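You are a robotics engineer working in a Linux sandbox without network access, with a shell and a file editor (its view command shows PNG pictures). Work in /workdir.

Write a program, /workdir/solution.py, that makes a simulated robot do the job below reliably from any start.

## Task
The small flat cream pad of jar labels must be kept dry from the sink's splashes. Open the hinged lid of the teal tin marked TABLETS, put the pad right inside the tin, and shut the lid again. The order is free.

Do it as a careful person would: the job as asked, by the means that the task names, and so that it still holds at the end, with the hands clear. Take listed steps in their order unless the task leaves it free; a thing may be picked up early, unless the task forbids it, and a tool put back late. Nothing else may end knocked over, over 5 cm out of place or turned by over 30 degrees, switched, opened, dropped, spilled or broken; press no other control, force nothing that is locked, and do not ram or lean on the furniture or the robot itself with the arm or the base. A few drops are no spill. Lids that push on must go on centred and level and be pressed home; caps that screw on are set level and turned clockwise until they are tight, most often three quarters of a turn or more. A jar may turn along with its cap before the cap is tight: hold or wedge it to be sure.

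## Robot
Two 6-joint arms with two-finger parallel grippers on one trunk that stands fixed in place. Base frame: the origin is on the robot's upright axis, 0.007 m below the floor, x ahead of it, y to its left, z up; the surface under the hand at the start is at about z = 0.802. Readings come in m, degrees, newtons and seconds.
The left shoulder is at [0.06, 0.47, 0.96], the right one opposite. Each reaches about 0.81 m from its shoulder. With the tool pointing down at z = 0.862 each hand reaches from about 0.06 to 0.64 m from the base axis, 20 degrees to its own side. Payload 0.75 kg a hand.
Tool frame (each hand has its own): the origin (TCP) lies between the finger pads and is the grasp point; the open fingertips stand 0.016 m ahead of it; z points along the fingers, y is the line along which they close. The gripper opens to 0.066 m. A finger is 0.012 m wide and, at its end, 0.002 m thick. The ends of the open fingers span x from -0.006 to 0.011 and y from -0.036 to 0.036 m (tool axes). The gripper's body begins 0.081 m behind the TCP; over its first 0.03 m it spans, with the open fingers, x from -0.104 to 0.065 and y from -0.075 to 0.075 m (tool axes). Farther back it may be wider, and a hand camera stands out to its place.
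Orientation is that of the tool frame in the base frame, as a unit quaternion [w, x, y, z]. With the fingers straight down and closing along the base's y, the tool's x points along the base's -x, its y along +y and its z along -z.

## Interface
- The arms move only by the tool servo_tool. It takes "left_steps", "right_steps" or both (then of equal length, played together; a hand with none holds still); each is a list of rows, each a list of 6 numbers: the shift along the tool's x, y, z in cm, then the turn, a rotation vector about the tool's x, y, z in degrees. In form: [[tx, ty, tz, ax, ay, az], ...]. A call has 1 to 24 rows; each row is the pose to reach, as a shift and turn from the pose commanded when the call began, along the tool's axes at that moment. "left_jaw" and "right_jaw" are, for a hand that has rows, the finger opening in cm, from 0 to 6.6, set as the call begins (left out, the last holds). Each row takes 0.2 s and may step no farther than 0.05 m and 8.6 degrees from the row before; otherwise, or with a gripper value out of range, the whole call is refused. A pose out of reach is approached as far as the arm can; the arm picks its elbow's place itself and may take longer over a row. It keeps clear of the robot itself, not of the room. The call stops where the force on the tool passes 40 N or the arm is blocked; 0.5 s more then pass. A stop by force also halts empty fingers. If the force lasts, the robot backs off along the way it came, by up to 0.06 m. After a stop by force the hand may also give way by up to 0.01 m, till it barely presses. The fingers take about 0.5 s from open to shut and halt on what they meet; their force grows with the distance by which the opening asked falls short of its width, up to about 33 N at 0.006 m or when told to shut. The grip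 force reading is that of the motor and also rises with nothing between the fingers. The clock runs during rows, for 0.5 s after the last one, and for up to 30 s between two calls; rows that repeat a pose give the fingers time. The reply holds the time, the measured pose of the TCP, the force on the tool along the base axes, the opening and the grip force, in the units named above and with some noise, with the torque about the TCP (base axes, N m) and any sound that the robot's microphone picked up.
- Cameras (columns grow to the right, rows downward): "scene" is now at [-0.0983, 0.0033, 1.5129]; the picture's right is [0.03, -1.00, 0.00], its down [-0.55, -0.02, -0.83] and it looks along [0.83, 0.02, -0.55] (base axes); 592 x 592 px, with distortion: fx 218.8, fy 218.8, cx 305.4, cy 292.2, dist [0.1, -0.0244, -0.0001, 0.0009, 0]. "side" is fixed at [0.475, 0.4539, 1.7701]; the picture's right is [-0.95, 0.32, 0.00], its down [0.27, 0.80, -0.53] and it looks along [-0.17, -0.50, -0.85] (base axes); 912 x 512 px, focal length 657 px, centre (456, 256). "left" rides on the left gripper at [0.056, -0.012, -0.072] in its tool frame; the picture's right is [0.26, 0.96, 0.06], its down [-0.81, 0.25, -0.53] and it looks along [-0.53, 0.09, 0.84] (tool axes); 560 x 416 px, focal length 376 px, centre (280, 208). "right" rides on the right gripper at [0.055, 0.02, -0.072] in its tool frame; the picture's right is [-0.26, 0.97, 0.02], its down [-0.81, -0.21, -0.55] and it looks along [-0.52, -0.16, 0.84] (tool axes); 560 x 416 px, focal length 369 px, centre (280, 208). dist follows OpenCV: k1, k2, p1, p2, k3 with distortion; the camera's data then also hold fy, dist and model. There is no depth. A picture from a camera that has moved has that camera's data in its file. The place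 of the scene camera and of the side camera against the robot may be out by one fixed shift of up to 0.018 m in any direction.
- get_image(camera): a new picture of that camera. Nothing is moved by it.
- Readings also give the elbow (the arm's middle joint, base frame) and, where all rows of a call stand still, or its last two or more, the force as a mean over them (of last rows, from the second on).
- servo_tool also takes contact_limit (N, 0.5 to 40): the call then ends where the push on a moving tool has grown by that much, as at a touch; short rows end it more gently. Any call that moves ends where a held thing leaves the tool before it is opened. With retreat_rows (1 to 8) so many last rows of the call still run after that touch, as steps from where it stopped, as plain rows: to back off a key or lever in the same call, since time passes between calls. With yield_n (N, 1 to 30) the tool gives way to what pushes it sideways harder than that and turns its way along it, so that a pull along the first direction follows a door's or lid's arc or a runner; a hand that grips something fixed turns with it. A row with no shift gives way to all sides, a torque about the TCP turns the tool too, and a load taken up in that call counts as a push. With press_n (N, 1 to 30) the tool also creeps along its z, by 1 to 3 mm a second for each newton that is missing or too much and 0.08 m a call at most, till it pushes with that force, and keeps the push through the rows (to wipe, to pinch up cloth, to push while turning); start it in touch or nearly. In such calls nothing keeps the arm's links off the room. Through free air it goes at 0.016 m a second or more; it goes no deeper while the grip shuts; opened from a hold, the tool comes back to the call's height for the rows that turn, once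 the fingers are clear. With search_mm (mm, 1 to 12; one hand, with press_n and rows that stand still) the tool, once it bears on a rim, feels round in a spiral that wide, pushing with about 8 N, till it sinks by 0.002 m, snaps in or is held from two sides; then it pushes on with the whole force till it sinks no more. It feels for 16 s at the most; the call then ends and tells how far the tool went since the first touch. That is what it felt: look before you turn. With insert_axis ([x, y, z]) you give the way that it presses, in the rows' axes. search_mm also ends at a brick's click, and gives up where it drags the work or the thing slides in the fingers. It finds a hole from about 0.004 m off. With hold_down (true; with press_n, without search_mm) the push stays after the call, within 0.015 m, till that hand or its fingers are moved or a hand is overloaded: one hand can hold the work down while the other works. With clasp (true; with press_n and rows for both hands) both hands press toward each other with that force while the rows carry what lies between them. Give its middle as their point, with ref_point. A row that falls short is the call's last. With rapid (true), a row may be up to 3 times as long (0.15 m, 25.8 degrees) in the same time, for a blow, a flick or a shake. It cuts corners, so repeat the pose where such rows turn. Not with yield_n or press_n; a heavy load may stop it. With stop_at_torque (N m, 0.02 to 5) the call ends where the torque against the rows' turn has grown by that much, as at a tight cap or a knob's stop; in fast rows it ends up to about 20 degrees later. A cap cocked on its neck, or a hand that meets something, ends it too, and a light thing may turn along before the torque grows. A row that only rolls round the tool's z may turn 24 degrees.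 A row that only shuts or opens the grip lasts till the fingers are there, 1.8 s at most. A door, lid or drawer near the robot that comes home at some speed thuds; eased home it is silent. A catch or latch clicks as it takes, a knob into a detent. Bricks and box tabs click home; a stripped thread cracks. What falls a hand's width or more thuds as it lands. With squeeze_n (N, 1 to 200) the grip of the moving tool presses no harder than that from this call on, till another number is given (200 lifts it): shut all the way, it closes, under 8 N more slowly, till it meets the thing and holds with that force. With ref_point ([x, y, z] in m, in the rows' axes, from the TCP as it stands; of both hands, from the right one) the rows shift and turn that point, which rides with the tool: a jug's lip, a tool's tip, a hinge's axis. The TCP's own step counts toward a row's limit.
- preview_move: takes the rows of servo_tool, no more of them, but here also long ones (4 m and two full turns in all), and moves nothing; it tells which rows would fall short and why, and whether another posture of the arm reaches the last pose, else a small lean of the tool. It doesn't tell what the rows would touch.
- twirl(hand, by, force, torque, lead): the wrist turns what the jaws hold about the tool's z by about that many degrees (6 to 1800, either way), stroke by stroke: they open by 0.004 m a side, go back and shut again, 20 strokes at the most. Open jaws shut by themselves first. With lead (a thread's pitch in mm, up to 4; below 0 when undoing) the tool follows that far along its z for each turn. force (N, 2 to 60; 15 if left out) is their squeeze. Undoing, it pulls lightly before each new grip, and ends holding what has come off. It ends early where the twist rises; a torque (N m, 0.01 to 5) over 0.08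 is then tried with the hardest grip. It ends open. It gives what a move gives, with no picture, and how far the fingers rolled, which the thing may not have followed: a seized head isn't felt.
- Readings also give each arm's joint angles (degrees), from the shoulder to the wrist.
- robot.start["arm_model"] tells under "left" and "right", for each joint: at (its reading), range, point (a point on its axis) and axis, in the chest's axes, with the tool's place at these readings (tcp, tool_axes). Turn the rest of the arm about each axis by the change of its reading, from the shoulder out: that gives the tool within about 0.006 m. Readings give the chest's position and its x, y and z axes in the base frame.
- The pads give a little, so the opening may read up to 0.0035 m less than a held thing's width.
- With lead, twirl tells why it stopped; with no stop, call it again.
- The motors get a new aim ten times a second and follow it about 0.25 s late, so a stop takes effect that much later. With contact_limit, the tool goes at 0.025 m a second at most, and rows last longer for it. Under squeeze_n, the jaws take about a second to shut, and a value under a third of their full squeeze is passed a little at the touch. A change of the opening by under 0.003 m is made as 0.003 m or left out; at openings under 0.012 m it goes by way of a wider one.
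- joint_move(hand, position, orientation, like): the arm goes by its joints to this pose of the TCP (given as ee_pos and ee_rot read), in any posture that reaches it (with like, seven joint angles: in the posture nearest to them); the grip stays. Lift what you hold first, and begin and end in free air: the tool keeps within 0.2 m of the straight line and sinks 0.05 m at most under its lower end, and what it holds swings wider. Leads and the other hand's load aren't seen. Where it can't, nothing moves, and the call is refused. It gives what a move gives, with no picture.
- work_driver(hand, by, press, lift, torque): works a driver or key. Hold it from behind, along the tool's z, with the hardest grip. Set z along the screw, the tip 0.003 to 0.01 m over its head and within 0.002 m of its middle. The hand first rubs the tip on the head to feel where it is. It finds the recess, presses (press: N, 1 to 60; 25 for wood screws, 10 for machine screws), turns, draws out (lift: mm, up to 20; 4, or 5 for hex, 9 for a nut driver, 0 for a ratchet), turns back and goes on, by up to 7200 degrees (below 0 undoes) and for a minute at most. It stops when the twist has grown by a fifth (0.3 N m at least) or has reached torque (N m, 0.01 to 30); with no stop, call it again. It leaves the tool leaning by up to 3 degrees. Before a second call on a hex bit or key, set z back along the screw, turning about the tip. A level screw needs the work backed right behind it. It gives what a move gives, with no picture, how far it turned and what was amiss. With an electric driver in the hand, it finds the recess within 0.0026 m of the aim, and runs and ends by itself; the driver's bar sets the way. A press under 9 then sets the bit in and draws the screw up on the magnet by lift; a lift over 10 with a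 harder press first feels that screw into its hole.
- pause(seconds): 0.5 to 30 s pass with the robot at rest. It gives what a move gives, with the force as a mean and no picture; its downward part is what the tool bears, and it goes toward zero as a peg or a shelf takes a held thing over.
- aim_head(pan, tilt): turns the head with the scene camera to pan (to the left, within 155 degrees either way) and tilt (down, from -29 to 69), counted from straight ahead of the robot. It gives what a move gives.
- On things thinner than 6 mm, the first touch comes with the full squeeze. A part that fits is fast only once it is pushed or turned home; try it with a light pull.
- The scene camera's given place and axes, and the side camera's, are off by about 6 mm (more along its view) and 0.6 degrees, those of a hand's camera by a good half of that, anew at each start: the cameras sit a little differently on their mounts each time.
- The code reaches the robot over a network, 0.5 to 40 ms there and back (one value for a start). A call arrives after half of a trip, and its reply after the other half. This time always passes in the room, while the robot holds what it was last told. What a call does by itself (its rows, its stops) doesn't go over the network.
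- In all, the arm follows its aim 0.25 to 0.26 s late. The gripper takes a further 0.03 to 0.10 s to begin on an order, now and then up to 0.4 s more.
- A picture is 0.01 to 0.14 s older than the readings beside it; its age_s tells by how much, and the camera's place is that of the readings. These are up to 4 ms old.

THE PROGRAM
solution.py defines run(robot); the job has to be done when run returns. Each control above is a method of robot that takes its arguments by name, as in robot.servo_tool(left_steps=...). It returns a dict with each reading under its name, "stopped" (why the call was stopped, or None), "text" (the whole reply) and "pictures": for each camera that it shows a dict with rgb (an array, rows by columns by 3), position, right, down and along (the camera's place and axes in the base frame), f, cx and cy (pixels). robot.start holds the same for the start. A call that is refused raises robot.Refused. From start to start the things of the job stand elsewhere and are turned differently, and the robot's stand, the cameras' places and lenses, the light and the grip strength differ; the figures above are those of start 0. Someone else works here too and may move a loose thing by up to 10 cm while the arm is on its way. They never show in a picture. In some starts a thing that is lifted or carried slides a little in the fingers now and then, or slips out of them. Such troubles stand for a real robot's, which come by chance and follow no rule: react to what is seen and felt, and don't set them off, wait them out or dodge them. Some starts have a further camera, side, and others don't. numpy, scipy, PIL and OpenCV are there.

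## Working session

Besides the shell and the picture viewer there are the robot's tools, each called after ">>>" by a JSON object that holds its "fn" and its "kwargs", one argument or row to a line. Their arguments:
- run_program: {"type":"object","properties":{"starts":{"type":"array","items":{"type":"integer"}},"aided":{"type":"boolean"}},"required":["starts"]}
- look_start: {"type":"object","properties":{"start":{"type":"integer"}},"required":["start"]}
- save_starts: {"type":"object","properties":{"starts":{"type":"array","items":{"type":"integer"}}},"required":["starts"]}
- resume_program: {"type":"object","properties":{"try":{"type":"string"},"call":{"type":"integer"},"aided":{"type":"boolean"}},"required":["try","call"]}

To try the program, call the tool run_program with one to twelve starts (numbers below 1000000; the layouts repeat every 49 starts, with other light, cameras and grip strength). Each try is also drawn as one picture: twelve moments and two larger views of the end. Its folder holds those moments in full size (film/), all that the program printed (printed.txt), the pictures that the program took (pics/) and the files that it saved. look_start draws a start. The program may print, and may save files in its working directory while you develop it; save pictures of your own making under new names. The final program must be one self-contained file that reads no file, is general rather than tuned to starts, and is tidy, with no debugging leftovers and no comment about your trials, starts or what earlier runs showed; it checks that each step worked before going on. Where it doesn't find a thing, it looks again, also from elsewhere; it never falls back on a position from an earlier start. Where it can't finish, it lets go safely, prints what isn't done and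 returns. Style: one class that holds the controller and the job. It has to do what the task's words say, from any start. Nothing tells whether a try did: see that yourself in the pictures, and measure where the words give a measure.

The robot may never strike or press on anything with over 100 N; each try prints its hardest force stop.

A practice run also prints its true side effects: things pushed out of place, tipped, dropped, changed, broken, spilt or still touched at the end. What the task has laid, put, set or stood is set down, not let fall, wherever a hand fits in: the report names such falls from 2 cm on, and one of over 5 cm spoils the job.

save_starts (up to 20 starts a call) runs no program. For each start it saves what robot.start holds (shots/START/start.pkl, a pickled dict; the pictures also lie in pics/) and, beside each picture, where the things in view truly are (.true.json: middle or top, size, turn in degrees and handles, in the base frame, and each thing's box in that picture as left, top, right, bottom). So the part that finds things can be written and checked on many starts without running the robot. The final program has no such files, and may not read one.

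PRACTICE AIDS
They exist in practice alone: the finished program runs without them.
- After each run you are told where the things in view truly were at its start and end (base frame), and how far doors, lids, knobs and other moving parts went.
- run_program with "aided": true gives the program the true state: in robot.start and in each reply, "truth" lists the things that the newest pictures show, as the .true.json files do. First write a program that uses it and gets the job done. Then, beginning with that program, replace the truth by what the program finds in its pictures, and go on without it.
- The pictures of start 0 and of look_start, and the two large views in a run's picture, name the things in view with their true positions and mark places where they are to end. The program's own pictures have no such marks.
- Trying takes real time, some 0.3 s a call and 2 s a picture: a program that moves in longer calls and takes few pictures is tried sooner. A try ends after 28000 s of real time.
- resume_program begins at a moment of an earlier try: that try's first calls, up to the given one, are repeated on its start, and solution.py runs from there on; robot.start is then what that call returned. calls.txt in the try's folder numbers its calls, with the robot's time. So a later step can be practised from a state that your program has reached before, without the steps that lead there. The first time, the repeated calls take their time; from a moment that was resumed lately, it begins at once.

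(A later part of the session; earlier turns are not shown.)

View /workdir/runs/075_start1027/film.png

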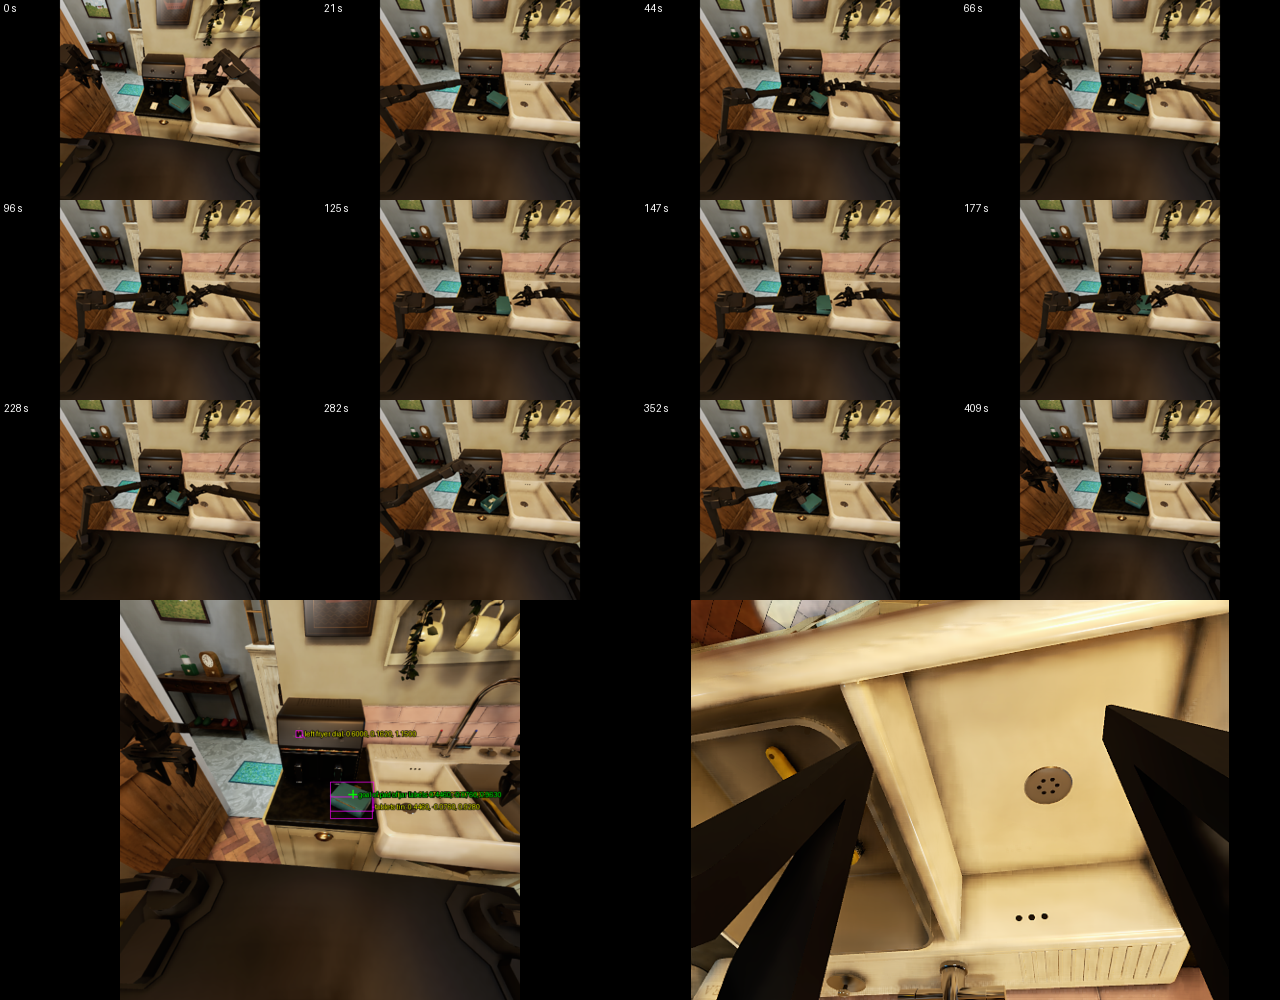

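```bash
cd /workdir && cat src/a_head.py src/b_arm.py
```

```text
"""Open the TABLETS tin, lay the pad of jar labels in it and shut the lid.

Lengths are in metres and angles in radians. Frames are 4 x 4 matrices in the
base frame; the helpers work on whole arrays of them.
"""
from collections import Counter
from contextlib import suppress
from itertools import product

import cv2
import numpy as np
from scipy.spatial.transform import Rotation

DEG = np.pi / 180
HANDS = ("left", "right")
SIDE = {"left": 1, "right": -1}
OTHER = {"left": "right", "right": "left"}
UP = np.array([0.0, 0.0, 1.0])

UPPER_ARM, FOREARM, HAND_LENGTH, ARM_CRANK = 0.30594, 0.3, 0.1998, 11.31 * DEG
JOINT_LOW = np.array([-100, -60, 36, -168, 15, -168]) * DEG
JOINT_HIGH = np.array([100, 78, 160, 168, 122, 168]) * DEG
JOINT_DRIFT = np.array([0.6, 0.7, 0.8, 1.2, 1.2, 1.5]) * DEG
JOINT_STIFFNESS = np.array([185, 230, 380, 42, 150, 15])
JAW_OPEN, JAW_LOOSE, JAW_SLIDING, FINGERTIP = 0.066, 0.062, 0.032, 0.016
SQUEEZE, CLAMP_FORCE, SLIDING_FORCE = 12, 9, 12
# Up to the gripping tilt a fingertip meets an upright wall with its pad; beyond it, with its smooth end.
CLAMP_TILTS, GRIPPING_TILT = (0.7, 0.78, 0.95), 0.8
# Plans are rated by the room that they lack; below this rating they aren't carried out.
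FEASIBLE = -0.025

TIN_DEPTH, TIN_WIDTH, TIN_HEIGHT, TIN_WALL = 0.110, 0.150, 0.050, 0.003
HINGE = (-0.057, 0.0, 0.051)
LID_EDGE, TAB_END, TAB_WIDTH, LID_THICKNESS = 0.113, 0.126, 0.030, 0.005
TAB_OVERHANG = HINGE[0] + TAB_END - TIN_DEPTH / 2
LID_RESTING, LID_AJAR, LID_OPEN = 1.3 * DEG, 2.5 * DEG, 98 * DEG
TABLETS_TOP, CLAMP_HEIGHT, CARRYING_HEIGHT = 0.019, 0.040, 0.062
PAD_SIZE = np.array([0.080, 0.055, 0.006])
# A pad that leans more steeply than this can't be slid down.
STEEP = 52 * DEG
TRANSFER_RANGE = np.array([1, 1.0, 0.028, 0.02, 0.04, np.pi, 0.42, 0.5, 1])
# The bounds of the counter, the sink, the tap, the fryer and its handles, from between its dials.
ROOM = [((-0.6, -2, -1), (1, 1, 0)),
        ((-0.36, -2, 0), (0.3, -0.255, 0.03)),
        ((-0.04, -0.86, 0), (0.3, -0.47, 0.5)),
        ((-0.022, -0.185, 0), (0.28, 0.185, 0.305)),
        ((-0.087, -0.101, 0.04), (0, -0.074, 0.14)),
        ((-0.087, 0.074, 0.04), (0, 0.101, 0.14))]
# What may stand between a camera and the tin: the sink's rim and the fryer's handles.
SCREENS = [((-0.29, -0.3, 0), (-0.03, -0.266, 0.029)), *ROOM[4:]]
# The part of the counter that the tin may be slid over.
FREE_COUNTER = np.array([(-0.275, -0.264), (-0.07, 0.19)])
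# Where the tin has room to turn, and where it stands before the sink's rim.
TURNING_SPOT, RIM_SPOT = (-0.19, -0.15), (-0.19, -0.209)
# Where the pad is easy to take, and the ways for the tin to face so that its lid isn't in the pad's way.
PAD_SPOT, FACINGS = (-0.18, 0.08), np.array([50, 100, 160]) * DEG
TRUNK = (-0.4, -0.3, 0), (0.05, 0.3, 1.7)
USUAL_COUNTER_HEIGHT = 0.91

# Places in the vector of estimates: joint offsets, camera mounts, the counter's
# height, the lid's angle, each thing's x, y and yaw, and the pad's height, pitch and roll.
OFFSETS = {"left": slice(0, 6), "right": slice(6, 12)}
MOUNT = {"left": slice(12, 18), "right": slice(18, 24), "scene": slice(24, 30)}
COUNTER, LID = 30, 31
PLACE = {"tin": slice(32, 35), "pad": slice(35, 38), "fryer": slice(38, 41)}
POISE, UNKNOWNS = slice(41, 44), 44
FLAT, TILTED = (0.0001, 0.001, 0.001), (0.004, 0.08, 0.08)


def columns(array):
    """An array split along its last axis."""
    return np.moveaxis(array, -1, 0)


def turn(axis, angle):
    """Frames turned about the x, y or z axis (0, 1, 2)."""
    angle = np.asarray(angle, float)
    i, j = (axis + 1) % 3, (axis + 2) % 3
    frame = np.tile(np.eye(4), angle.shape + (1, 1))
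    frame[..., i, i] = frame[..., j, j] = np.cos(angle)
    frame[..., j, i], frame[..., i, j] = np.sin(angle), -np.sin(angle)
    return frame


def shift(x=0.0, y=0.0, z=0.0):
    """Frames shifted by x, y and z."""
    offset = np.stack(np.broadcast_arrays(x, y, z), -1)
    frame = np.tile(np.eye(4), offset.shape[:-1] + (1, 1))
    frame[..., :3, 3] = offset
    return frame


def displaced(motion):
    """The frame that a shift and a rotation vector make."""
    frame = shift(*motion[:3])
    frame[:3, :3] = Rotation.from_rotvec(motion[3:]).as_matrix()
    return frame


def carry(frame, points):
    """Points given in a frame, in that frame's parent."""
    return points @ np.swapaxes(frame[..., :3, :3], -1, -2) + frame[..., None, :3, 3]


def distance(a, b):
    """The shift and the angle between frames."""
    trace = (a[..., :3, :3] * b[..., :3, :3]).sum((-1, -2))
    return (np.linalg.norm(a[..., :3, 3] - b[..., :3, 3], axis=-1),
            np.arccos(np.clip((trace - 1) / 2, -1, 1)))


def placing(frame):
    """The x, y and yaw of frames."""
    return frame[..., 0, 3], frame[..., 1, 3], np.arctan2(frame[..., 1, 0], frame[..., 0, 0])


def pointing(heading, tilt, roll=0.0):
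    """A tool that points down, tilted towards a heading and rolled about itself."""
    return turn(2, heading) @ turn(1, np.pi - tilt) @ turn(2, roll)


def shoulder(hand):
    return np.array([0.06, 0.47 * SIDE[hand], 0.96])


def forearm(hand, q):
    """The frame at the wrist, with z along the forearm."""
    return (shift(*shoulder(hand)) @ turn(2, q[..., 0]) @ turn(1, q[..., 1])
            @ shift(z=UPPER_ARM) @ turn(1, q[..., 2]) @ shift(z=FOREARM))


def forward(hand, q):
    """The tool's frame at these joint angles."""
    return (forearm(hand, q) @ turn(2, q[..., 3]) @ turn(1, q[..., 4])
            @ turn(2, q[..., 5]) @ shift(z=HAND_LENGTH))


def inverse(hand, tool):
    """The joint angles for a tool frame; out of reach, the elbow comes out straight."""
    x, y, z = columns(tool[..., :3, 3] - tool[..., :3, 2] * HAND_LENGTH - shoulder(hand))
    cosine = (x * x + y * y + z * z - UPPER_ARM ** 2 - FOREARM ** 2) / (2 * UPPER_ARM * FOREARM)
    elbow = np.arccos(np.clip(cosine, -1, 1))
    lean = (np.arctan2(np.hypot(x, y), z)
            - np.arctan2(FOREARM * np.sin(elbow), UPPER_ARM + FOREARM * np.cos(elbow)))
    waist = np.arctan2(y, x)
    m = turn(1, -lean - elbow) @ turn(2, -waist) @ tool
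    return np.stack([waist, lean, elbow, np.arctan2(m[..., 1, 2], m[..., 0, 2]),
                     np.arccos(np.clip(m[..., 2, 2], -1, 1)),
                     np.arctan2(m[..., 2, 1], -m[..., 2, 0])], -1)


def home(hand):
    """Joint angles that keep an arm clear of the counter and out of the head's view of it."""
    return inverse(hand, shift(0.25, 0.45 * SIDE[hand], 1.16) @ pointing(0, 0))


def deflection(q, point, force):
    """How far the joints' aim must lead them for a point of the tool to exert a force."""
    places = carry(forward("left", q + 1e-5 * np.eye(7, 6)), point[None])[:, 0]
    return (places[:6] - places[6]) @ force / 1e-5 / JOINT_STIFFNESS


def subdivide(path, step, angle):
    """A joint path of one or both arms with rows added, so that the tools' steps keep within the limits."""
    rows = [path[0]]
    for a, b in zip(path, path[1:]):
        fine = forward("left", np.linspace(a, b, 13))
        moved, turned = distance(fine[:-1], fine[1:])
        count = 12 * max(moved.max() / step, turned.max() / angle, np.abs(b - a).max() / 18 / angle)
        rows.extend(np.linspace(a, b, int(count) + 2)[1:])
    return np.array(rows)


def slab(x0, x1, y, levels, radius=0.0):
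    """The corners of a rounded block; levels are pairs of a height and an inset."""
    angle = np.linspace(0, np.pi / 2, 4 if radius > 0.003 else 2)
    return np.array([[cx + sx * (radius - inset) * np.cos(a),
                      sy * (y - radius + (radius - inset) * np.sin(a)), z]
                     for z, inset in levels for cx, sx in ((x0 + radius, -1), (x1 - radius, 1))
                     for sy in (-1, 1) for a in (angle if radius else [0])])


BODY_CORNERS = slab(-TIN_DEPTH / 2, TIN_DEPTH / 2, TIN_WIDTH / 2,
                    [(0, 0.002), (0.002, 0), (TIN_HEIGHT, 0)], 0.007)
LID_CORNERS = slab(0.001, LID_EDGE, TIN_WIDTH / 2 + 0.001,
                   [(-0.0005, 0.0015), (0.001, 0), (0.0038, 0), (0.0053, 0.0015)], 0.002)
TAB_CORNERS = slab(LID_EDGE - 0.001, TAB_END, TAB_WIDTH / 2,
                   [(0.001, 0.001), (0.002, 0), (0.0035, 0), (0.0045, 0.001)], 0.0015)
LABEL_CORNERS = slab(TIN_DEPTH / 2, TIN_DEPTH / 2 + 0.0007, 0.060, [(0.008, 0), (0.034, 0)])
ROD_CORNERS = slab(-0.002, 0.0015, 0.045, [(-0.0015, 0.001), (-0.0005, 0), (0.001, 0), (0.002, 0.001)], 0.001)
COUNTER_CORNERS = slab(-0.274, 0.33, 0.228, [(-0.03, 0), (0, 0)]) - [0, 0.034, 0]
FRYER_CORNERS = np.vstack([slab(-0.021, 0.28, 0.185, [(0, 0), (0.2, 0)], 0.015),
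                           slab(0.019, 0.28, 0.185, [(0.292, 0), (0.305, 0.012)], 0.015)])
PAD_CORNERS = slab(-PAD_SIZE[0] / 2, PAD_SIZE[0] / 2, PAD_SIZE[1] / 2, [(0, 0), (PAD_SIZE[2], 0)])
# The outer edge of the red border that is printed on the pad.
BORDER_CORNERS = np.array([[-1, -1, 1], [-1, 1, 1], [1, 1, 1], [1, -1, 1]]) * [0.0363, 0.0234, PAD_SIZE[2]]
# A finger's cross-sections at its tip, in its middle and at its root; y counts from its pad.
FINGER = np.array([[[-1.6, 0.4, 16], [-1.5, 1.0, 16], [8.4, 2.0, 16], [8.4, 0.5, 16]],
                   [[-14.5, 3.9, -20], [-12, 17, -20], [15.5, 17.8, -20], [18.5, 2.7, -20]],
                   [[-31, 6, -66], [-28, 29, -66], [28, 29, -66], [31, 6, -66]]]) / 1000
FINGER_PAD = np.linspace(*np.linspace(FINGER[:2, 0], FINGER[:2, 3], 5, axis=1), 48).reshape(-1, 3)


def fingers(jaw, sections=3):
    """The corners of both fingers in the tool's frame."""
    corners = FINGER[:sections].reshape(-1, 3) + [0, jaw / 2, 0]
    return [corners, corners * [1, -1, 1]]


def lowest(points, axis=2):
    """The point that lies least far along an axis."""
    return np.take_along_axis(points, points[..., axis].argmin(-1)[..., None, None], -2)[..., 0, :]


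def mirrored(points, side):
    """A finger's points on the tool's positive or negative side."""
    return points * np.stack(np.broadcast_arrays(1, side, 1), -1)[..., None, :]


def standing(tool):
    """Tools shifted so that the fingertips' lowest corners lie either side of the origin."""
    return shift(*columns(-lowest(carry(tool, FINGER[0] * [1, 0, 1])))) @ tool


def grid(xs, ys, zs, radius):
    """Balls (x, y, z, radius) on a grid given in millimetres."""
    return np.array([[x, y, z, radius] for x in xs for y in ys for z in zs]) / 1000


def finger_balls():
    """Points all over one finger, closer together towards its tip."""
    heights = np.array([16, 13, 10, 6, 2, -3, -9, -16, -24, -33, -43, -54, -66]) / 1000
    corners = np.array([[[np.interp(z, FINGER[::-1, 0, 2], FINGER[::-1, corner, axis])
                          for axis in range(3)] for corner in range(4)] for z in heights])
    middles = (corners + np.roll(corners, 1, 1))[:, 1::2] / 2
    points = np.concatenate([corners, middles], 1).reshape(-1, 3)
    return np.c_[points, 0.06 * (0.006 - points[:, 2]).clip(0)]


FINGER_BALLS = finger_balls()
HAND_BALLS = np.vstack([
    grid((-17, 5, 27), (-67, -45, -22, 0, 22, 45, 67), (-89, -112), 15),
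    grid((0,), (-20, 20), (-62,), 20),
    grid((-96, -76, -56, -38), (-14, 14), (-94, -114, -134), 15),
    grid((-60, -30), (0,), (-150,), 26),
    grid((54,), (-14, 20), (-78, -96), 21),
    grid((0,), (0,), (-135, -165, -200), 44)])
FOREARM_BALLS = grid((0,), (0,), range(-40, -301, -40), 42)
PAD_BALLS = grid((-36, -18, 18, 36), (-23, 0, 23), (3,), 6)


def arm_balls(hand, q, jaw):
    """The centres and radii of balls that cover the fingers, the hand and the forearm."""
    finger = FINGER_BALLS + [0, jaw / 2, 0, 0]
    balls = np.vstack([finger, finger * [1, -1, 1, 1], HAND_BALLS])
    return (np.concatenate([carry(forward(hand, q), balls[:, :3]),
                            carry(forearm(hand, q), FOREARM_BALLS[:, :3])], -2),
            np.r_[balls[:, 3], FOREARM_BALLS[:, 3]])


def block(frame, low, high):
    """A box with these bounds in a frame, as its own frame and half its size."""
    low, high = np.array(low), np.array(high)
    return frame @ shift(*(low + high) / 2), (high - low) / 2


def box_corners(box):
    return carry(box[0], slab(-1, 1, 1, [(-1, 0), (1, 0)]) * box[1])


def gap(points, box):
    """The distance of points from a box, negative inside it."""
    into, half = np.float32(np.linalg.inv(box[0]))[..., :3, :], np.float32(box[1])
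    local = into[..., :3] @ np.swapaxes(np.float32(points), -1, -2) + into[..., 3:]
    outside = np.abs(local) - half[:, None]
    return np.sqrt((np.maximum(outside, 0) ** 2).sum(-2)) + np.minimum(outside.max(-2), 0)


def clearance(balls, boxes):
    """The least distance between balls and boxes."""
    centres, radii = map(np.float32, balls)
    return np.min([(gap(centres, box) - radii).min(-1) for box in boxes], 0)


def apart(balls, others):
    """The least distance between two sets of balls, from every other one of them."""
    (a, radii), (b, other_radii) = ((np.float32(c[..., ::2, :]), r[::2]) for c, r in (balls, others))
    squares = (a ** 2).sum(-1)[..., None] + (b ** 2).sum(-1) - 2 * a @ b.T
    return ((np.sqrt(squares.clip(0)) - np.float32(other_radii)).min(-1) - radii).min(-1)


def under_lid(points):
    """How far points in the lid's frame lie within the outline of the lid and its tab."""
    x, y = points[..., 0], np.abs(points[..., 1])
    return np.maximum(np.minimum(LID_EDGE - x, TIN_WIDTH / 2 - y), np.minimum(TAB_END - x, TAB_WIDTH / 2 - y))


def ease(q):
    """How far joint angles are within their limits."""
    return np.minimum(q - JOINT_LOW, JOINT_HIGH - q).min(-1)


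def forgotten(doubt, index, spread):
    """A covariance in which some unknowns are known only to the given spread."""
    doubt, index = doubt.copy(), np.r_[index]
    doubt[index] = doubt[:, index] = 0
    doubt[index, index] = np.square(spread)
    return doubt


def raised(x):
    """Whether some estimates have the pad off the counter: in, on or against the tin."""
    return bool(x[POISE][0] > PAD_SIZE[2])


def ink(rgb):
    """How clearly each pixel lies on a thin red line; over one if it does."""
    red, green, _ = columns(np.log(cv2.GaussianBlur(np.float32(rgb), (0, 0), 0.7) + 20))
    darker, redder = (cv2.morphologyEx(image, cv2.MORPH_BLACKHAT, np.ones((9, 9))) for image in (green, green - red))
    return np.minimum(darker / 0.1, redder / 0.04) * (green + darker > 3.9)


def sample(image, pixels):
    """An image's values at fractional pixels; NaN outside it."""
    grid = pixels.reshape(len(pixels), -1, 2).astype(np.float32)
    values = cv2.remap(image, grid, None, cv2.INTER_LINEAR, borderValue=(np.nan,) * 4)
    return values.reshape(pixels.shape[:-1] + image.shape[2:])


class Trouble(Exception):
    """A step didn't work."""


class LabelsIntoTin:
    """The arms' controller, the estimate of the scene and the job."""

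    def __init__(self, robot):
        self.robot = robot
        self.reading = robot.start
        self.random = np.random.default_rng(0)
        self.seen = set()
        self.tin_place = None
        self.front_votes = 0
        self.tried = Counter()
        self.stiff = self.released = self.pad_inside = self.shut = False
        self.dbg = {}  # DEV
        self.pushing = {}

        self.x = np.zeros(UNKNOWNS)
        spread = np.full(UNKNOWNS, 0.01)
        for hand in HANDS:
            spread[OFFSETS[hand]] = np.array([1.2, 1.2, 1.5, 2, 2, 3.5]) * DEG
            spread[MOUNT[hand]] = [0.004] * 3 + [0.35 * DEG] * 3
        spread[MOUNT["scene"]] = [0.008] * 3 + [0.6 * DEG] * 3
        self.x[COUNTER] = USUAL_COUNTER_HEIGHT
        self.P = np.diag(spread ** 2)

        self.bracket = {hand: np.linalg.inv(self.read_tool(hand))
                        @ self.camera_frame(robot.start["pictures"][hand]) for hand in HANDS}
        self.lead = {hand: np.zeros(6) for hand in HANDS}
        self.friction = {hand: np.ones(6) for hand in HANDS}
        self.friction_doubt = {hand: np.tile(np.diag([DEG ** 2, 0.1]), (6, 1, 1)) for hand in HANDS}
        self.command = {hand: self.read_joints(hand) - self.dead_band(self.read_joints(hand))[0]
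                        for hand in HANDS}

    # ---------------------------------------------------------------- arms

    def read_tool(self, hand):
        """The tool's frame as the motors read it."""
        angles = np.delete(self.reading[f"{hand}_joint angles"], 2) * DEG
        angles[[0, 3, 5]] *= -SIDE[hand]
        tool = forward(hand, angles + [0, ARM_CRANK, -ARM_CRANK, 0, 0, 0])
        tool[:3, 3] = self.reading[f"{hand}_ee_pos"]
        return tool

    def read_joints(self, hand):
        return inverse(hand, self.read_tool(hand))

    def joints(self, hand):
        """Where the joints truly are, as far as the cameras have shown."""
        return self.read_joints(hand) + self.x[OFFSETS[hand]]

    def tool(self, hand):
        return forward(hand, self.joints(hand))

    def jaw(self, hand):
        return self.reading[f"{hand}_gripper_width"]

    @staticmethod
    def dead_band(q):
        """How far each joint sags off its command, and half the play that friction leaves it."""
        reach = UPPER_ARM * np.sin(q[1]) + FOREARM * np.sin(q[1] + q[2])
        return (np.array([0, 4.8 * (reach - 0.22), 0, 0, 0, 0]) * DEG,
                np.array([0.15, 0.2 + 2.1 * reach, 0.45, 0.3, 0.12, 0.12]) * DEG)

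    def learn_friction(self, hand, travel):
        """Correct each joint's believed command and friction by where a free move ended."""
        q = self.read_joints(hand)
        sag, play = self.dead_band(q)
        lag = play * self.lead[hand]
        surprise = q - (self.command[hand] + sag - self.friction[hand] * lag)
        change = np.zeros((6, 2))
        for j, doubt in enumerate(self.friction_doubt[hand]):
            doubt[0, 0] += DEG ** 2 * (0.002 + min(travel, 0.5))
            slope = np.array([1, -lag[j]])
            noise = 0.07 * DEG + 2 * play[j] * (abs(self.lead[hand][j]) < 1)
            gain = doubt @ slope / (slope @ doubt @ slope + noise ** 2)
            change[j] = gain * surprise[j]
            doubt -= np.outer(gain, slope @ doubt)
        self.command[hand] = self.command[hand] + change[:, 0]
        self.friction[hand] = np.clip(self.friction[hand] + change[:, 1], 0.3, 2)

    def lose_command(self, hand):
        """After the robot has changed its command by itself, take the measured pose for it."""
        self.command[hand] = self.read_joints(hand)
        self.lead[hand] = np.zeros(6)
        self.friction_doubt[hand][:, 0, 0] += (3 * DEG) ** 2
        self.pushing.pop(hand, None)

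    def aim(self, hand):
        """Where a move begins: at the arm's pose or, while it pushes, at its last goal."""
        return self.pushing.get(hand, self.read_joints(hand)) + self.x[OFFSETS[hand]]

    def commands(self, hand, path, moving):
        """The commands that make up for the joints' sag, and for their friction if they are to move."""
        path = path - self.x[OFFSETS[hand]]
        commands = [self.command[hand]]
        for before, q in zip(path, path[1:]):
            self.lead[hand] = moving * np.clip(self.lead[hand] + (q - before) / (0.04 * DEG), -1, 1)
            sag, play = self.dead_band(q)
            commands.append(q - sag + self.friction[hand] * play * self.lead[hand])
        return commands

    def drive(self, goals, step=0.035, free=True, steady=None, **options):
        """Move each hand named in goals through its true joint angles. False if the move was stopped."""
        starts = {hand: self.tool(hand) for hand in goals}
        path = subdivide(np.stack([[self.aim(hand), *goals[hand]] for hand in goals], 1),
                         step, min(6 * DEG, 250 * DEG * step))
        commands = np.stack([self.commands(hand, path[:, i], hand != steady) for i, hand in enumerate(goals)], 1)
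        done = self.send(list(goals), subdivide(commands, 0.048, 8.3 * DEG)[1:], **options)

        for hand, start in starts.items():
            moved, turned = distance(start, self.tool(hand))
            travel = moved + 0.2 * turned
            self.loosen(OFFSETS[hand], JOINT_DRIFT * np.sqrt(min(travel + 0.01, 0.5)))
            self.pushing.pop(hand, None)
            if done and free:
                self.learn_friction(hand, travel)
            elif done:
                self.pushing[hand] = goals[hand][-1] - self.x[OFFSETS[hand]]
        return done

    def send(self, hands, commands, jaws=None, **options):
        """Play joint commands (rows by hands) through servo_tool."""
        options.update({f"{hand}_jaw": round(100 * jaw, 2) for hand, jaw in (jaws or {}).items()})
        for first in range(0, len(commands), 24):
            for hand, chunk in zip(hands, np.swapaxes(commands[first:first + 24], 0, 1)):
                steps = np.linalg.inv(forward(hand, self.command[hand])) @ forward(hand, chunk)
                turns = Rotation.from_matrix(steps[:, :3, :3]).as_rotvec(degrees=True)
                options[f"{hand}_steps"] = np.c_[100 * steps[:, :3, 3], turns].tolist()
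                self.command[hand] = chunk[-1]
            self.reading = self.robot.servo_tool(**options)
            if self.reading["stopped"]:
                for hand in hands:
                    self.lose_command(hand)
                return False
        return True

    def grip(self, hand, jaw, rows=3, **options):
        """Set the fingers' opening with the arm at rest."""
        self.send([hand], np.tile(self.command[hand], (rows, 1, 1)), {hand: jaw}, **options)

    def straight(self, hand, goal):
        """The joint path that takes the tool straight to a frame."""
        start = forward(hand, self.aim(hand))
        count = int(distance(start, goal)[0] / 0.02) + 1
        tools = forward(hand, np.linspace(self.aim(hand), inverse(hand, goal), count + 1)[1:])
        tools[:, :3, 3] = np.linspace(start[:3, 3], goal[:3, 3], count + 1)[1:]
        return inverse(hand, tools)

    def line(self, hand, goal, step=0.01, **options):
        return self.drive({hand: self.straight(hand, goal)}, step, **options)

    def withdraw(self, goals):
        """Move tools straight off what they touch, also if that sets off a stop."""
        for _ in range(3):
            paths = {hand: self.straight(hand, goal) for hand, goal in goals.items()}
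            rows = min(map(len, paths.values()))
            if self.drive({hand: path[-rows:] for hand, path in paths.items()}, 0.01):
                return
        raise Trouble("an arm is held up")

    def settle(self, hand, goal, tolerance=0.001):
        """Correct the tool's pose until it is on the goal; gives the distance left."""
        for _ in range(4):
            moved, turned = distance(self.tool(hand), goal)
            if moved < tolerance and turned < 10 * tolerance or not self.line(hand, goal):
                break
        return distance(self.tool(hand), goal)[0]
```

```bash
cd /workdir && cat src/f_pad.py src/g_job.py
```

```text
    # ---------------------------------------------------------------- the pad

    @staticmethod
    def grasping(p):
        """Tools, in the pad's frame, that take it across its width."""
        flip, tilt, along = columns(p[..., :3])
        return shift(along) @ standing(pointing(0, tilt, np.pi * (flip > 0)))

    @staticmethod
    def above(tool, way):
        """Tools drawn back from the pad: first upward, then also along their fingers."""
        back = 0.55 * np.maximum(way - 0.01, 0)
        return shift(z=way - back) @ tool @ shift(z=-back)

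    def laying(self, p):
        """Frames of the pad just above the tablets."""
        x, y, yaw, pitch, roll, hover = columns(p[..., 3:])
        pad = turn(2, yaw) @ turn(1, pitch) @ turn(0, roll)
        height = np.maximum(0.002 - lowest(carry(pad, PAD_CORNERS))[..., 2], 0.013 * hover)
        return self.frame("tin") @ shift(x, y, TABLETS_TOP + height) @ pad

    def carrying(self, hand, p):
        """Tools that carry the pad in a straight line, just high enough to pass the tin's rim."""
        ends = []
        for pad in (self.frame("pad"), self.laying(p)):
            lift = self.x[COUNTER] + CARRYING_HEIGHT - lowest(carry(pad, PAD_CORNERS))[..., 2]
            ends.append(shift(z=np.maximum(lift, 0.01)) @ pad @ self.grasping(p))
        tools = forward(hand, np.linspace(*inverse(hand, np.array(ends)), 7, axis=-2))
        tools[..., :3, 3] = np.linspace(*ends, 7, axis=-3)[..., :3, 3]
        underside = lowest(carry(tools @ np.linalg.inv(self.grasping(p[..., None, :])), PAD_CORNERS))[..., 2]
        return shift(z=np.maximum(self.x[COUNTER] + CARRYING_HEIGHT - underside, 0)) @ tools

    def plan_transfer(self, hand, lid):
        """A grasp and a place in the tin."""
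        def rate(p):
            grasp, place, way = self.grasping(p[:, None]), self.laying(p[:, None]), self.carrying(hand, p)
            tools = [self.above(self.frame("pad") @ grasp, np.array([0.05, 0.01])), way,
                     shift(z=np.array([0.02, 0])) @ place @ grasp]
            q = inverse(hand, np.concatenate(tools, 1))
            pads = carry(way @ np.linalg.inv(grasp), PAD_BALLS[:, :3]), PAD_BALLS[:, 3]
            free = clearance(pads, self.tin_lid(lid) + self.room()[3:6]).min(1)
            corners = np.abs(carry(np.linalg.inv(self.frame("tin")) @ place, PAD_CORNERS))[..., :2]
            inside = ([TIN_DEPTH / 2, TIN_WIDTH / 2] - corners).min((1, 2, 3)) - TIN_WALL
            fall = place[:, 0, 2, 3] - self.x[COUNTER] - TABLETS_TOP
            return (self.margin(hand, q, JAW_OPEN, self.tin_walls() + self.tin_lid(lid), wanted=0.008)
                    + 0.5 * self.comfort(q) + 2 * np.minimum(free - 0.008, 0)
                    + np.minimum(inside - 0.008, 0) + 0.1 * np.minimum(inside - 0.016, 0)
                    - 0.1 * fall + 2 * np.minimum(0.016 - fall, 0) - 0.002 * p[:, 1] ** 4 - 6 * p[:, 2] ** 2)

        return self.best(rate, -TRANSFER_RANGE, TRANSFER_RANGE, 4000)

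    def check_grip(self, hand):
        if abs(self.jaw(hand) - PAD_SIZE[1]) > 0.004:
            raise Trouble("the pad isn't between the fingers")

    def pick(self, hand, p):
        """Grip the pad where it lies."""
        def tool(way):
            return self.above(self.frame("pad") @ self.grasping(p), way)

        self.inspect(hand, "pad", inverse(hand, tool(0)))
        self.travel(hand, inverse(hand, tool(0.05)))
        self.look(hand, "pad")
        self.line(hand, tool(0.014))
        self.look(hand, "pad")
        self.settle(hand, tool(0.009), 0.0015)
        self.line(hand, tool(-0.005 if raised(self.x) else -0.002), 0.005, free=False)
        self.probe('down', {hand: tool(0)})  # DEV
        self.grip(hand, 0, 6, squeeze_n=SQUEEZE)

    def bring(self, hand, p):
        """Carry the gripped pad down into the tin, or back to where it lay if something is in the way."""
        start, goal, way = self.tool(hand), self.laying(p) @ self.grasping(p), self.carrying(hand, p)
        self.check_grip(hand)
        done = (self.line(hand, way[0], 0.02) and self.drive({hand: inverse(hand, way[1:])}, 0.025)
                and self.line(hand, goal, free=False))
        self.probe('lay', {hand: goal})  # DEV
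        self.check_grip(hand)
        if not done or distance(self.tool(hand), goal)[0] > 0.016:
            for tool in (*way[distance(way, self.tool(hand))[0].argmin()::-1], start):
                self.withdraw({hand: tool})
            raise Trouble("something is in the pad's way")

    def transfer(self):
        """Put the pad into the open tin."""
        hand, p = self.choose(lambda hand: self.plan_transfer(hand, self.x[LID]), "put the pad into the tin")
        self.park(OTHER[hand])
        self.inspect(hand, "tin", inverse(hand, self.laying(p) @ self.grasping(p)))
        self.pick(hand, p)
        try:
            self.bring(hand, p)
        finally:
            self.grip(hand, JAW_LOOSE, 2, squeeze_n=200)
            self.withdraw({hand: shift(z=0.045) @ self.tool(hand)})
            self.grip(hand, JAW_OPEN, 1)
        self.suppose("pad", self.laying(np.r_[p[:6], 0, 0, 0]))
        self.inspect(hand, "tin")
        self.inspect(hand, "pad")
        self.check_pad()

    def check_pad(self):
        """With both just seen, tell whether all of the pad is in the open tin and under its rim."""
        corners = carry(np.linalg.inv(self.frame("tin")) @ self.frame("pad"), PAD_CORNERS)
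        self.pad_inside = self.lid_up() and bool((np.abs(corners) < BODY_CORNERS.max(0) + [0.002, 0.002, 0]).all())
        self.note('inside', self.pad_inside, np.round(np.abs(corners).max(0) * 1000))  # DEV

    def sliding(self, p, goal):
        """Tools whose half-open fingertips stand on the pad as it slides to a frame."""
        along, across, heading, tilt = columns(p[..., None, :])
        x, y = columns(PAD_SIZE[:2] / 2 - 0.009 - JAW_SLIDING / 2 * np.abs(turn(2, heading)[..., :2, 1]))
        pads = self.frame("pad", np.linspace(self.with_pad(self.frame("pad")), self.with_pad(goal), 6))
        return pads @ shift(along * x, across * y, PAD_SIZE[2]) @ standing(pointing(heading, tilt))

    def over_tin(self):
        """Whether the pad's middle is within the tin's walls."""
        x, y, _ = placing(np.linalg.inv(self.frame("tin")) @ self.frame("pad"))
        return abs(x) < TIN_DEPTH / 2 and abs(y) < TIN_WIDTH / 2

    def open_spot(self):
        """Where best to slide the pad: into the tin if it is over it, else away from the tin, fryer and edges."""
        if self.over_tin():
            return shift(*self.frame("tin")[:3, 3] + TABLETS_TOP * UP) @ turn(2, placing(self.frame("pad"))[2])
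        pad = np.linalg.inv(self.frame("fryer")) @ self.frame("pad")
        spots = grid(range(-200, -139, 20), range(-160, 121, 20), (0,), 0)[:, :2]
        x, y = columns(np.linspace(pad[:2, 3], spots, 7)[1:])
        pads = self.frame("fryer") @ shift(x, y) @ turn(2, placing(pad)[2])
        free = clearance((carry(pads, PAD_BALLS[:, :3]), PAD_BALLS[:, 3]), self.tin_body())
        score = 30 * free.min(0, initial=0) + 3 * np.minimum(free[-1], 0.07) - np.abs(spots - PAD_SPOT).sum(1)
        return pads[-1, score.argmax()]

    def plan_slide(self, hand, goal):
        def rate(p):
            tools = self.sliding(p, goal)[:, [0, *range(6), 5]]
            q = inverse(hand, self.above(tools, np.array([0.04] + [0] * 6 + [0.04])))
            return (self.margin(hand, q, JAW_SLIDING, self.open_tin(), wanted=0.005) + 0.3 * self.comfort(q)
                    - 0.001 * (p[:, :2] ** 2).sum(1) - 0.01 * p[:, 3] ** 4)

        return self.best(rate, [-1, -1, -np.pi, -0.65], [1, 1, np.pi, 0.75], 800)

    def slide(self):
        """Slide the pad into the open with two fingertips on its top."""
        def tools():
            return self.sliding(p, goal)

        goal = self.open_spot()
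        hand, p = self.choose(lambda hand: self.plan_slide(hand, goal), "slide the pad")
        self.park(OTHER[hand])
        self.inspect(hand, "pad", inverse(hand, tools()[0]))
        self.grip(hand, JAW_SLIDING)
        self.travel(hand, inverse(hand, self.above(tools()[0], 0.04)))
        self.look(hand, "pad")
        self.settle(hand, shift(z=0.006) @ tools()[0], 0.002)
        path = [q + deflection(q, FINGERTIP * UP, -SLIDING_FORCE * UP) for q in inverse(hand, tools())]
        self.drive({hand: path[:1] * 2 + path}, 0.006, free=False)
        self.probe('slid', {hand: tools()[-1]})  # DEV
        self.suppose("pad", goal)
        for way in (0.01, 0.03):
            self.withdraw({hand: self.above(self.tool(hand), way)})
        self.grip(hand, JAW_OPEN)
        self.inspect(hand, "pad")
        self.check_pad()

    def prospect(self, place, slid):
        """How good the pad's way would be with the tin at a place on the counter, and with the pad slid or not."""
        estimate = self.x.copy(), self.P.copy()
        self.suppose("tin", self.frame("fryer") @ place)
        if slid:
            self.suppose("pad", self.open_spot())
        score = max(self.plan_transfer(hand, self.widest())[0] for hand in HANDS)
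        self.x, self.P = estimate
        return score

    def working_spot(self):
        """Where on the counter the tin is nearest to the middle between the arms and still clear of the pad."""
        spots = shift(TURNING_SPOT[0], np.linspace(TURNING_SPOT[1], -0.07, 9))
        tins = self.frame("fryer") @ spots
        usable = (tins[:, 1, 3] < 0.02) & (distance(tins, self.frame("pad"))[0] > 0.16)
        return spots[usable[1:].cumprod().sum()]

    def draw_tin_off(self):
        """Let a pad that stands against the outside of the tin sink down, by drawing the tin away from it."""
        tin, pad = (np.linalg.inv(self.frame("fryer")) @ self.frame(thing) for thing in ("tin", "pad"))
        corners = carry(tin, BODY_CORNERS)[:, :2]
        low, high = np.minimum(FREE_COUNTER[0] - corners.min(0), 0), np.maximum(FREE_COUNTER[1] - corners.max(0), 0)
        self.lower_lid()
        self.drag(shift(*np.clip(-0.06 * pad[:2, 2], low, high)) @ tin)
        self.seek("pad")

    def arrange(self):
        """If the pad has no good way into the tin, turn the tin towards it, slide it into the open, or both.

        The tin isn't turned while the pad leans on it, and a remedy counts for less each time it has been tried.
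        """
        if self.frame("pad")[2, 2] < np.cos(STEEP) and not self.over_tin() and self.tried["drawing"] < 3:
            self.tried["drawing"] += 1
            self.draw_tin_off()
        here = np.linalg.inv(self.frame("fryer")) @ self.frame("tin")
        if raised(self.x):
            sliding = max(self.plan_slide(hand, self.open_spot())[0] for hand in HANDS)
            if self.prospect(here, False) < max(sliding - 0.008 * (1 + self.tried["sliding"]), FEASIBLE):
                self.tried["sliding"] += 1
                self.slide()
            return
        places = sorted(self.working_spot() @ turn(2, FACINGS), key=lambda place: distance(place, here)[1])
        options, scores = list(product([here] + places, (False, True))), []
        for effort, option in enumerate(options):
            scores.append(self.prospect(*option) - 0.001 * effort * (1 + 3 * self.tried[effort]))
            if max(scores) > -0.01 - 0.0015 * effort:
                break
        place, slid = options[np.argmax(scores)]
        self.tried[np.argmax(scores)] += 1
        self.note('arrange', [round(1e3 * s) for s in scores], round(placing(place)[2] / DEG), slid)  # DEV
        self.move_tin(place)
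        if slid:
            self.slide()

    # ---------------------------------------------------------------- the job

    def prepare(self):
        """Learn how the hands' cameras sit from the fingers in their pictures, and clear the head's view."""
        for hand in HANDS:
            picture = self.robot.start["pictures"][hand]
            self.observe("fingers", dict(picture, camera=hand, joints=self.read_joints(hand), jaw=self.jaw(hand)), 0.4)
            self.line(hand, forward(hand, home(hand)), 0.035)

    def survey(self):
        """Find the things with the head's camera, then look at them more closely."""
        things = ["fryer", "tin"] + ["pad"] * (not self.pad_inside)
        for pan, tilt in ((5, 45), (25, 35), (-15, 55)):
            self.robot.aim_head(pan=pan, tilt=tilt)
            view = self.take("scene")
            while things and self.locate(things[0], view):
                things.pop(0)
            if not things:
                break
        if "fryer" not in self.seen:
            raise Trouble("the counter wasn't found")
        self.seek("tin")
        if not self.pad_inside:
            self.seek("pad")
            self.check_pad()

    def seek(self, thing):
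        """Look for a thing with the hands' cameras: where it was last, in the tin, on the counter, at the rim."""
        places, leaning = [self.frame(thing)] * (thing in self.seen), []
        if thing == "pad" and self.lid_up():
            places.append(self.frame("tin") @ shift(z=TABLETS_TOP))
            leaning = [self.frame("tin") @ turn(2, wall * DEG) @ shift(size / 2 + out, 0, 0.03) @ turn(1, slope)
                       for out, slope in ((-0.025, -0.6), (0.015, 1.2))
                       for wall, size in ((90, TIN_WIDTH), (0, TIN_DEPTH), (-90, TIN_WIDTH))]
        for place in places + [self.frame("fryer") @ shift(-0.15, y) for y in (0.12, -0.02, -0.16)] + leaning:
            self.suppose(thing, place)
            hand = "left" if place[1, 3] > -0.04 else "right"
            self.park(OTHER[hand])
            with suppress(Trouble):
                return self.inspect(hand, thing)
        raise Trouble(f"the {thing} wasn't found")

    def caught(self):
        """Whether the catch holds the lid; once released, the lid may rest on it at a small angle."""
        self.released = self.x[LID] > (LID_RESTING if self.released else LID_AJAR)
        return not self.released

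    def unlatch(self):
        """Get the lid out of its catch. If the light tin tips instead, wedge it against the sink's rim for that."""
        if not self.stiff:
            self.stiff = True
            self.release_catch(12, 28)
            self.stiff = self.caught()
        for _ in range(2):
            if self.caught():
                self.move_tin(shift(*RIM_SPOT) @ turn(2, -np.pi / 2), 0.02, 8 * DEG)
                self.release_catch(22, 14)
        if self.caught():
            raise Trouble("the catch holds")

    def put_back(self):
        """Return the tin to where it stood, if it has left that place."""
        if self.tin_place is not None:
            self.overlook()
            self.move_tin(self.tin_place)

    def raise_lid(self):
        if self.caught():
            raise Trouble("the lid has gone back into its catch")
        self.repeat(lambda: self.swing(self.widest()), lambda: self.x[LID] > self.widest() - 8 * DEG,
                    "the lid doesn't stay open")

    def lower_lid(self):
        self.repeat(lambda: self.swing(4 * DEG), lambda: self.x[LID] < 18 * DEG, "the lid doesn't come down")

    def shut_lid(self):
        self.lower_lid()
        self.repeat(self.press_home, lambda: self.shut and self.x[LID] < LID_AJAR, "the lid doesn't go home")

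    def carry_on(self):
        """Do what is left of the job, going by where the pad and the lid are."""
        if not self.pad_inside:
            if self.caught():
                self.unlatch()
                self.put_back()
            self.arrange()
            self.raise_lid()
            self.repeat(self.transfer, lambda: self.pad_inside, "the pad isn't right inside the tin", 1)
        self.shut_lid()
        self.put_back()
        self.shut_lid()

    @staticmethod
    def repeat(step, worked, complaint, tries=3):
        """Take a step until it has worked."""
        for _ in range(tries):
            if not worked():
                step()
        if not worked():
            raise Trouble(complaint)

    def back_off(self):
        """Take both hands away, open."""
        for hand in HANDS * 3:
            with suppress(Trouble, self.robot.Refused):
                self.park(hand)
                if self.jaw(hand) < JAW_OPEN - 0.002:
                    self.grip(hand, JAW_OPEN, squeeze_n=200)

    def work(self):
        """Do the job; after any trouble, back off, look at everything anew and go on from there."""
        self.prepare()
        for _ in range(12):
            try:
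                self.survey()
                self.carry_on()
                return
            except (Trouble, self.robot.Refused) as trouble:
                print(f"Trouble: {trouble}.")
                self.note('TROUBLE', trouble)  # DEV
            finally:
                self.back_off()
        if not self.pad_inside:
            print("Not done: the pad isn't in the tin.")
        elif not self.shut:
            print("Not done: the lid isn't shut.")
        else:
            print("Not done: the tin isn't back in its place.")
```

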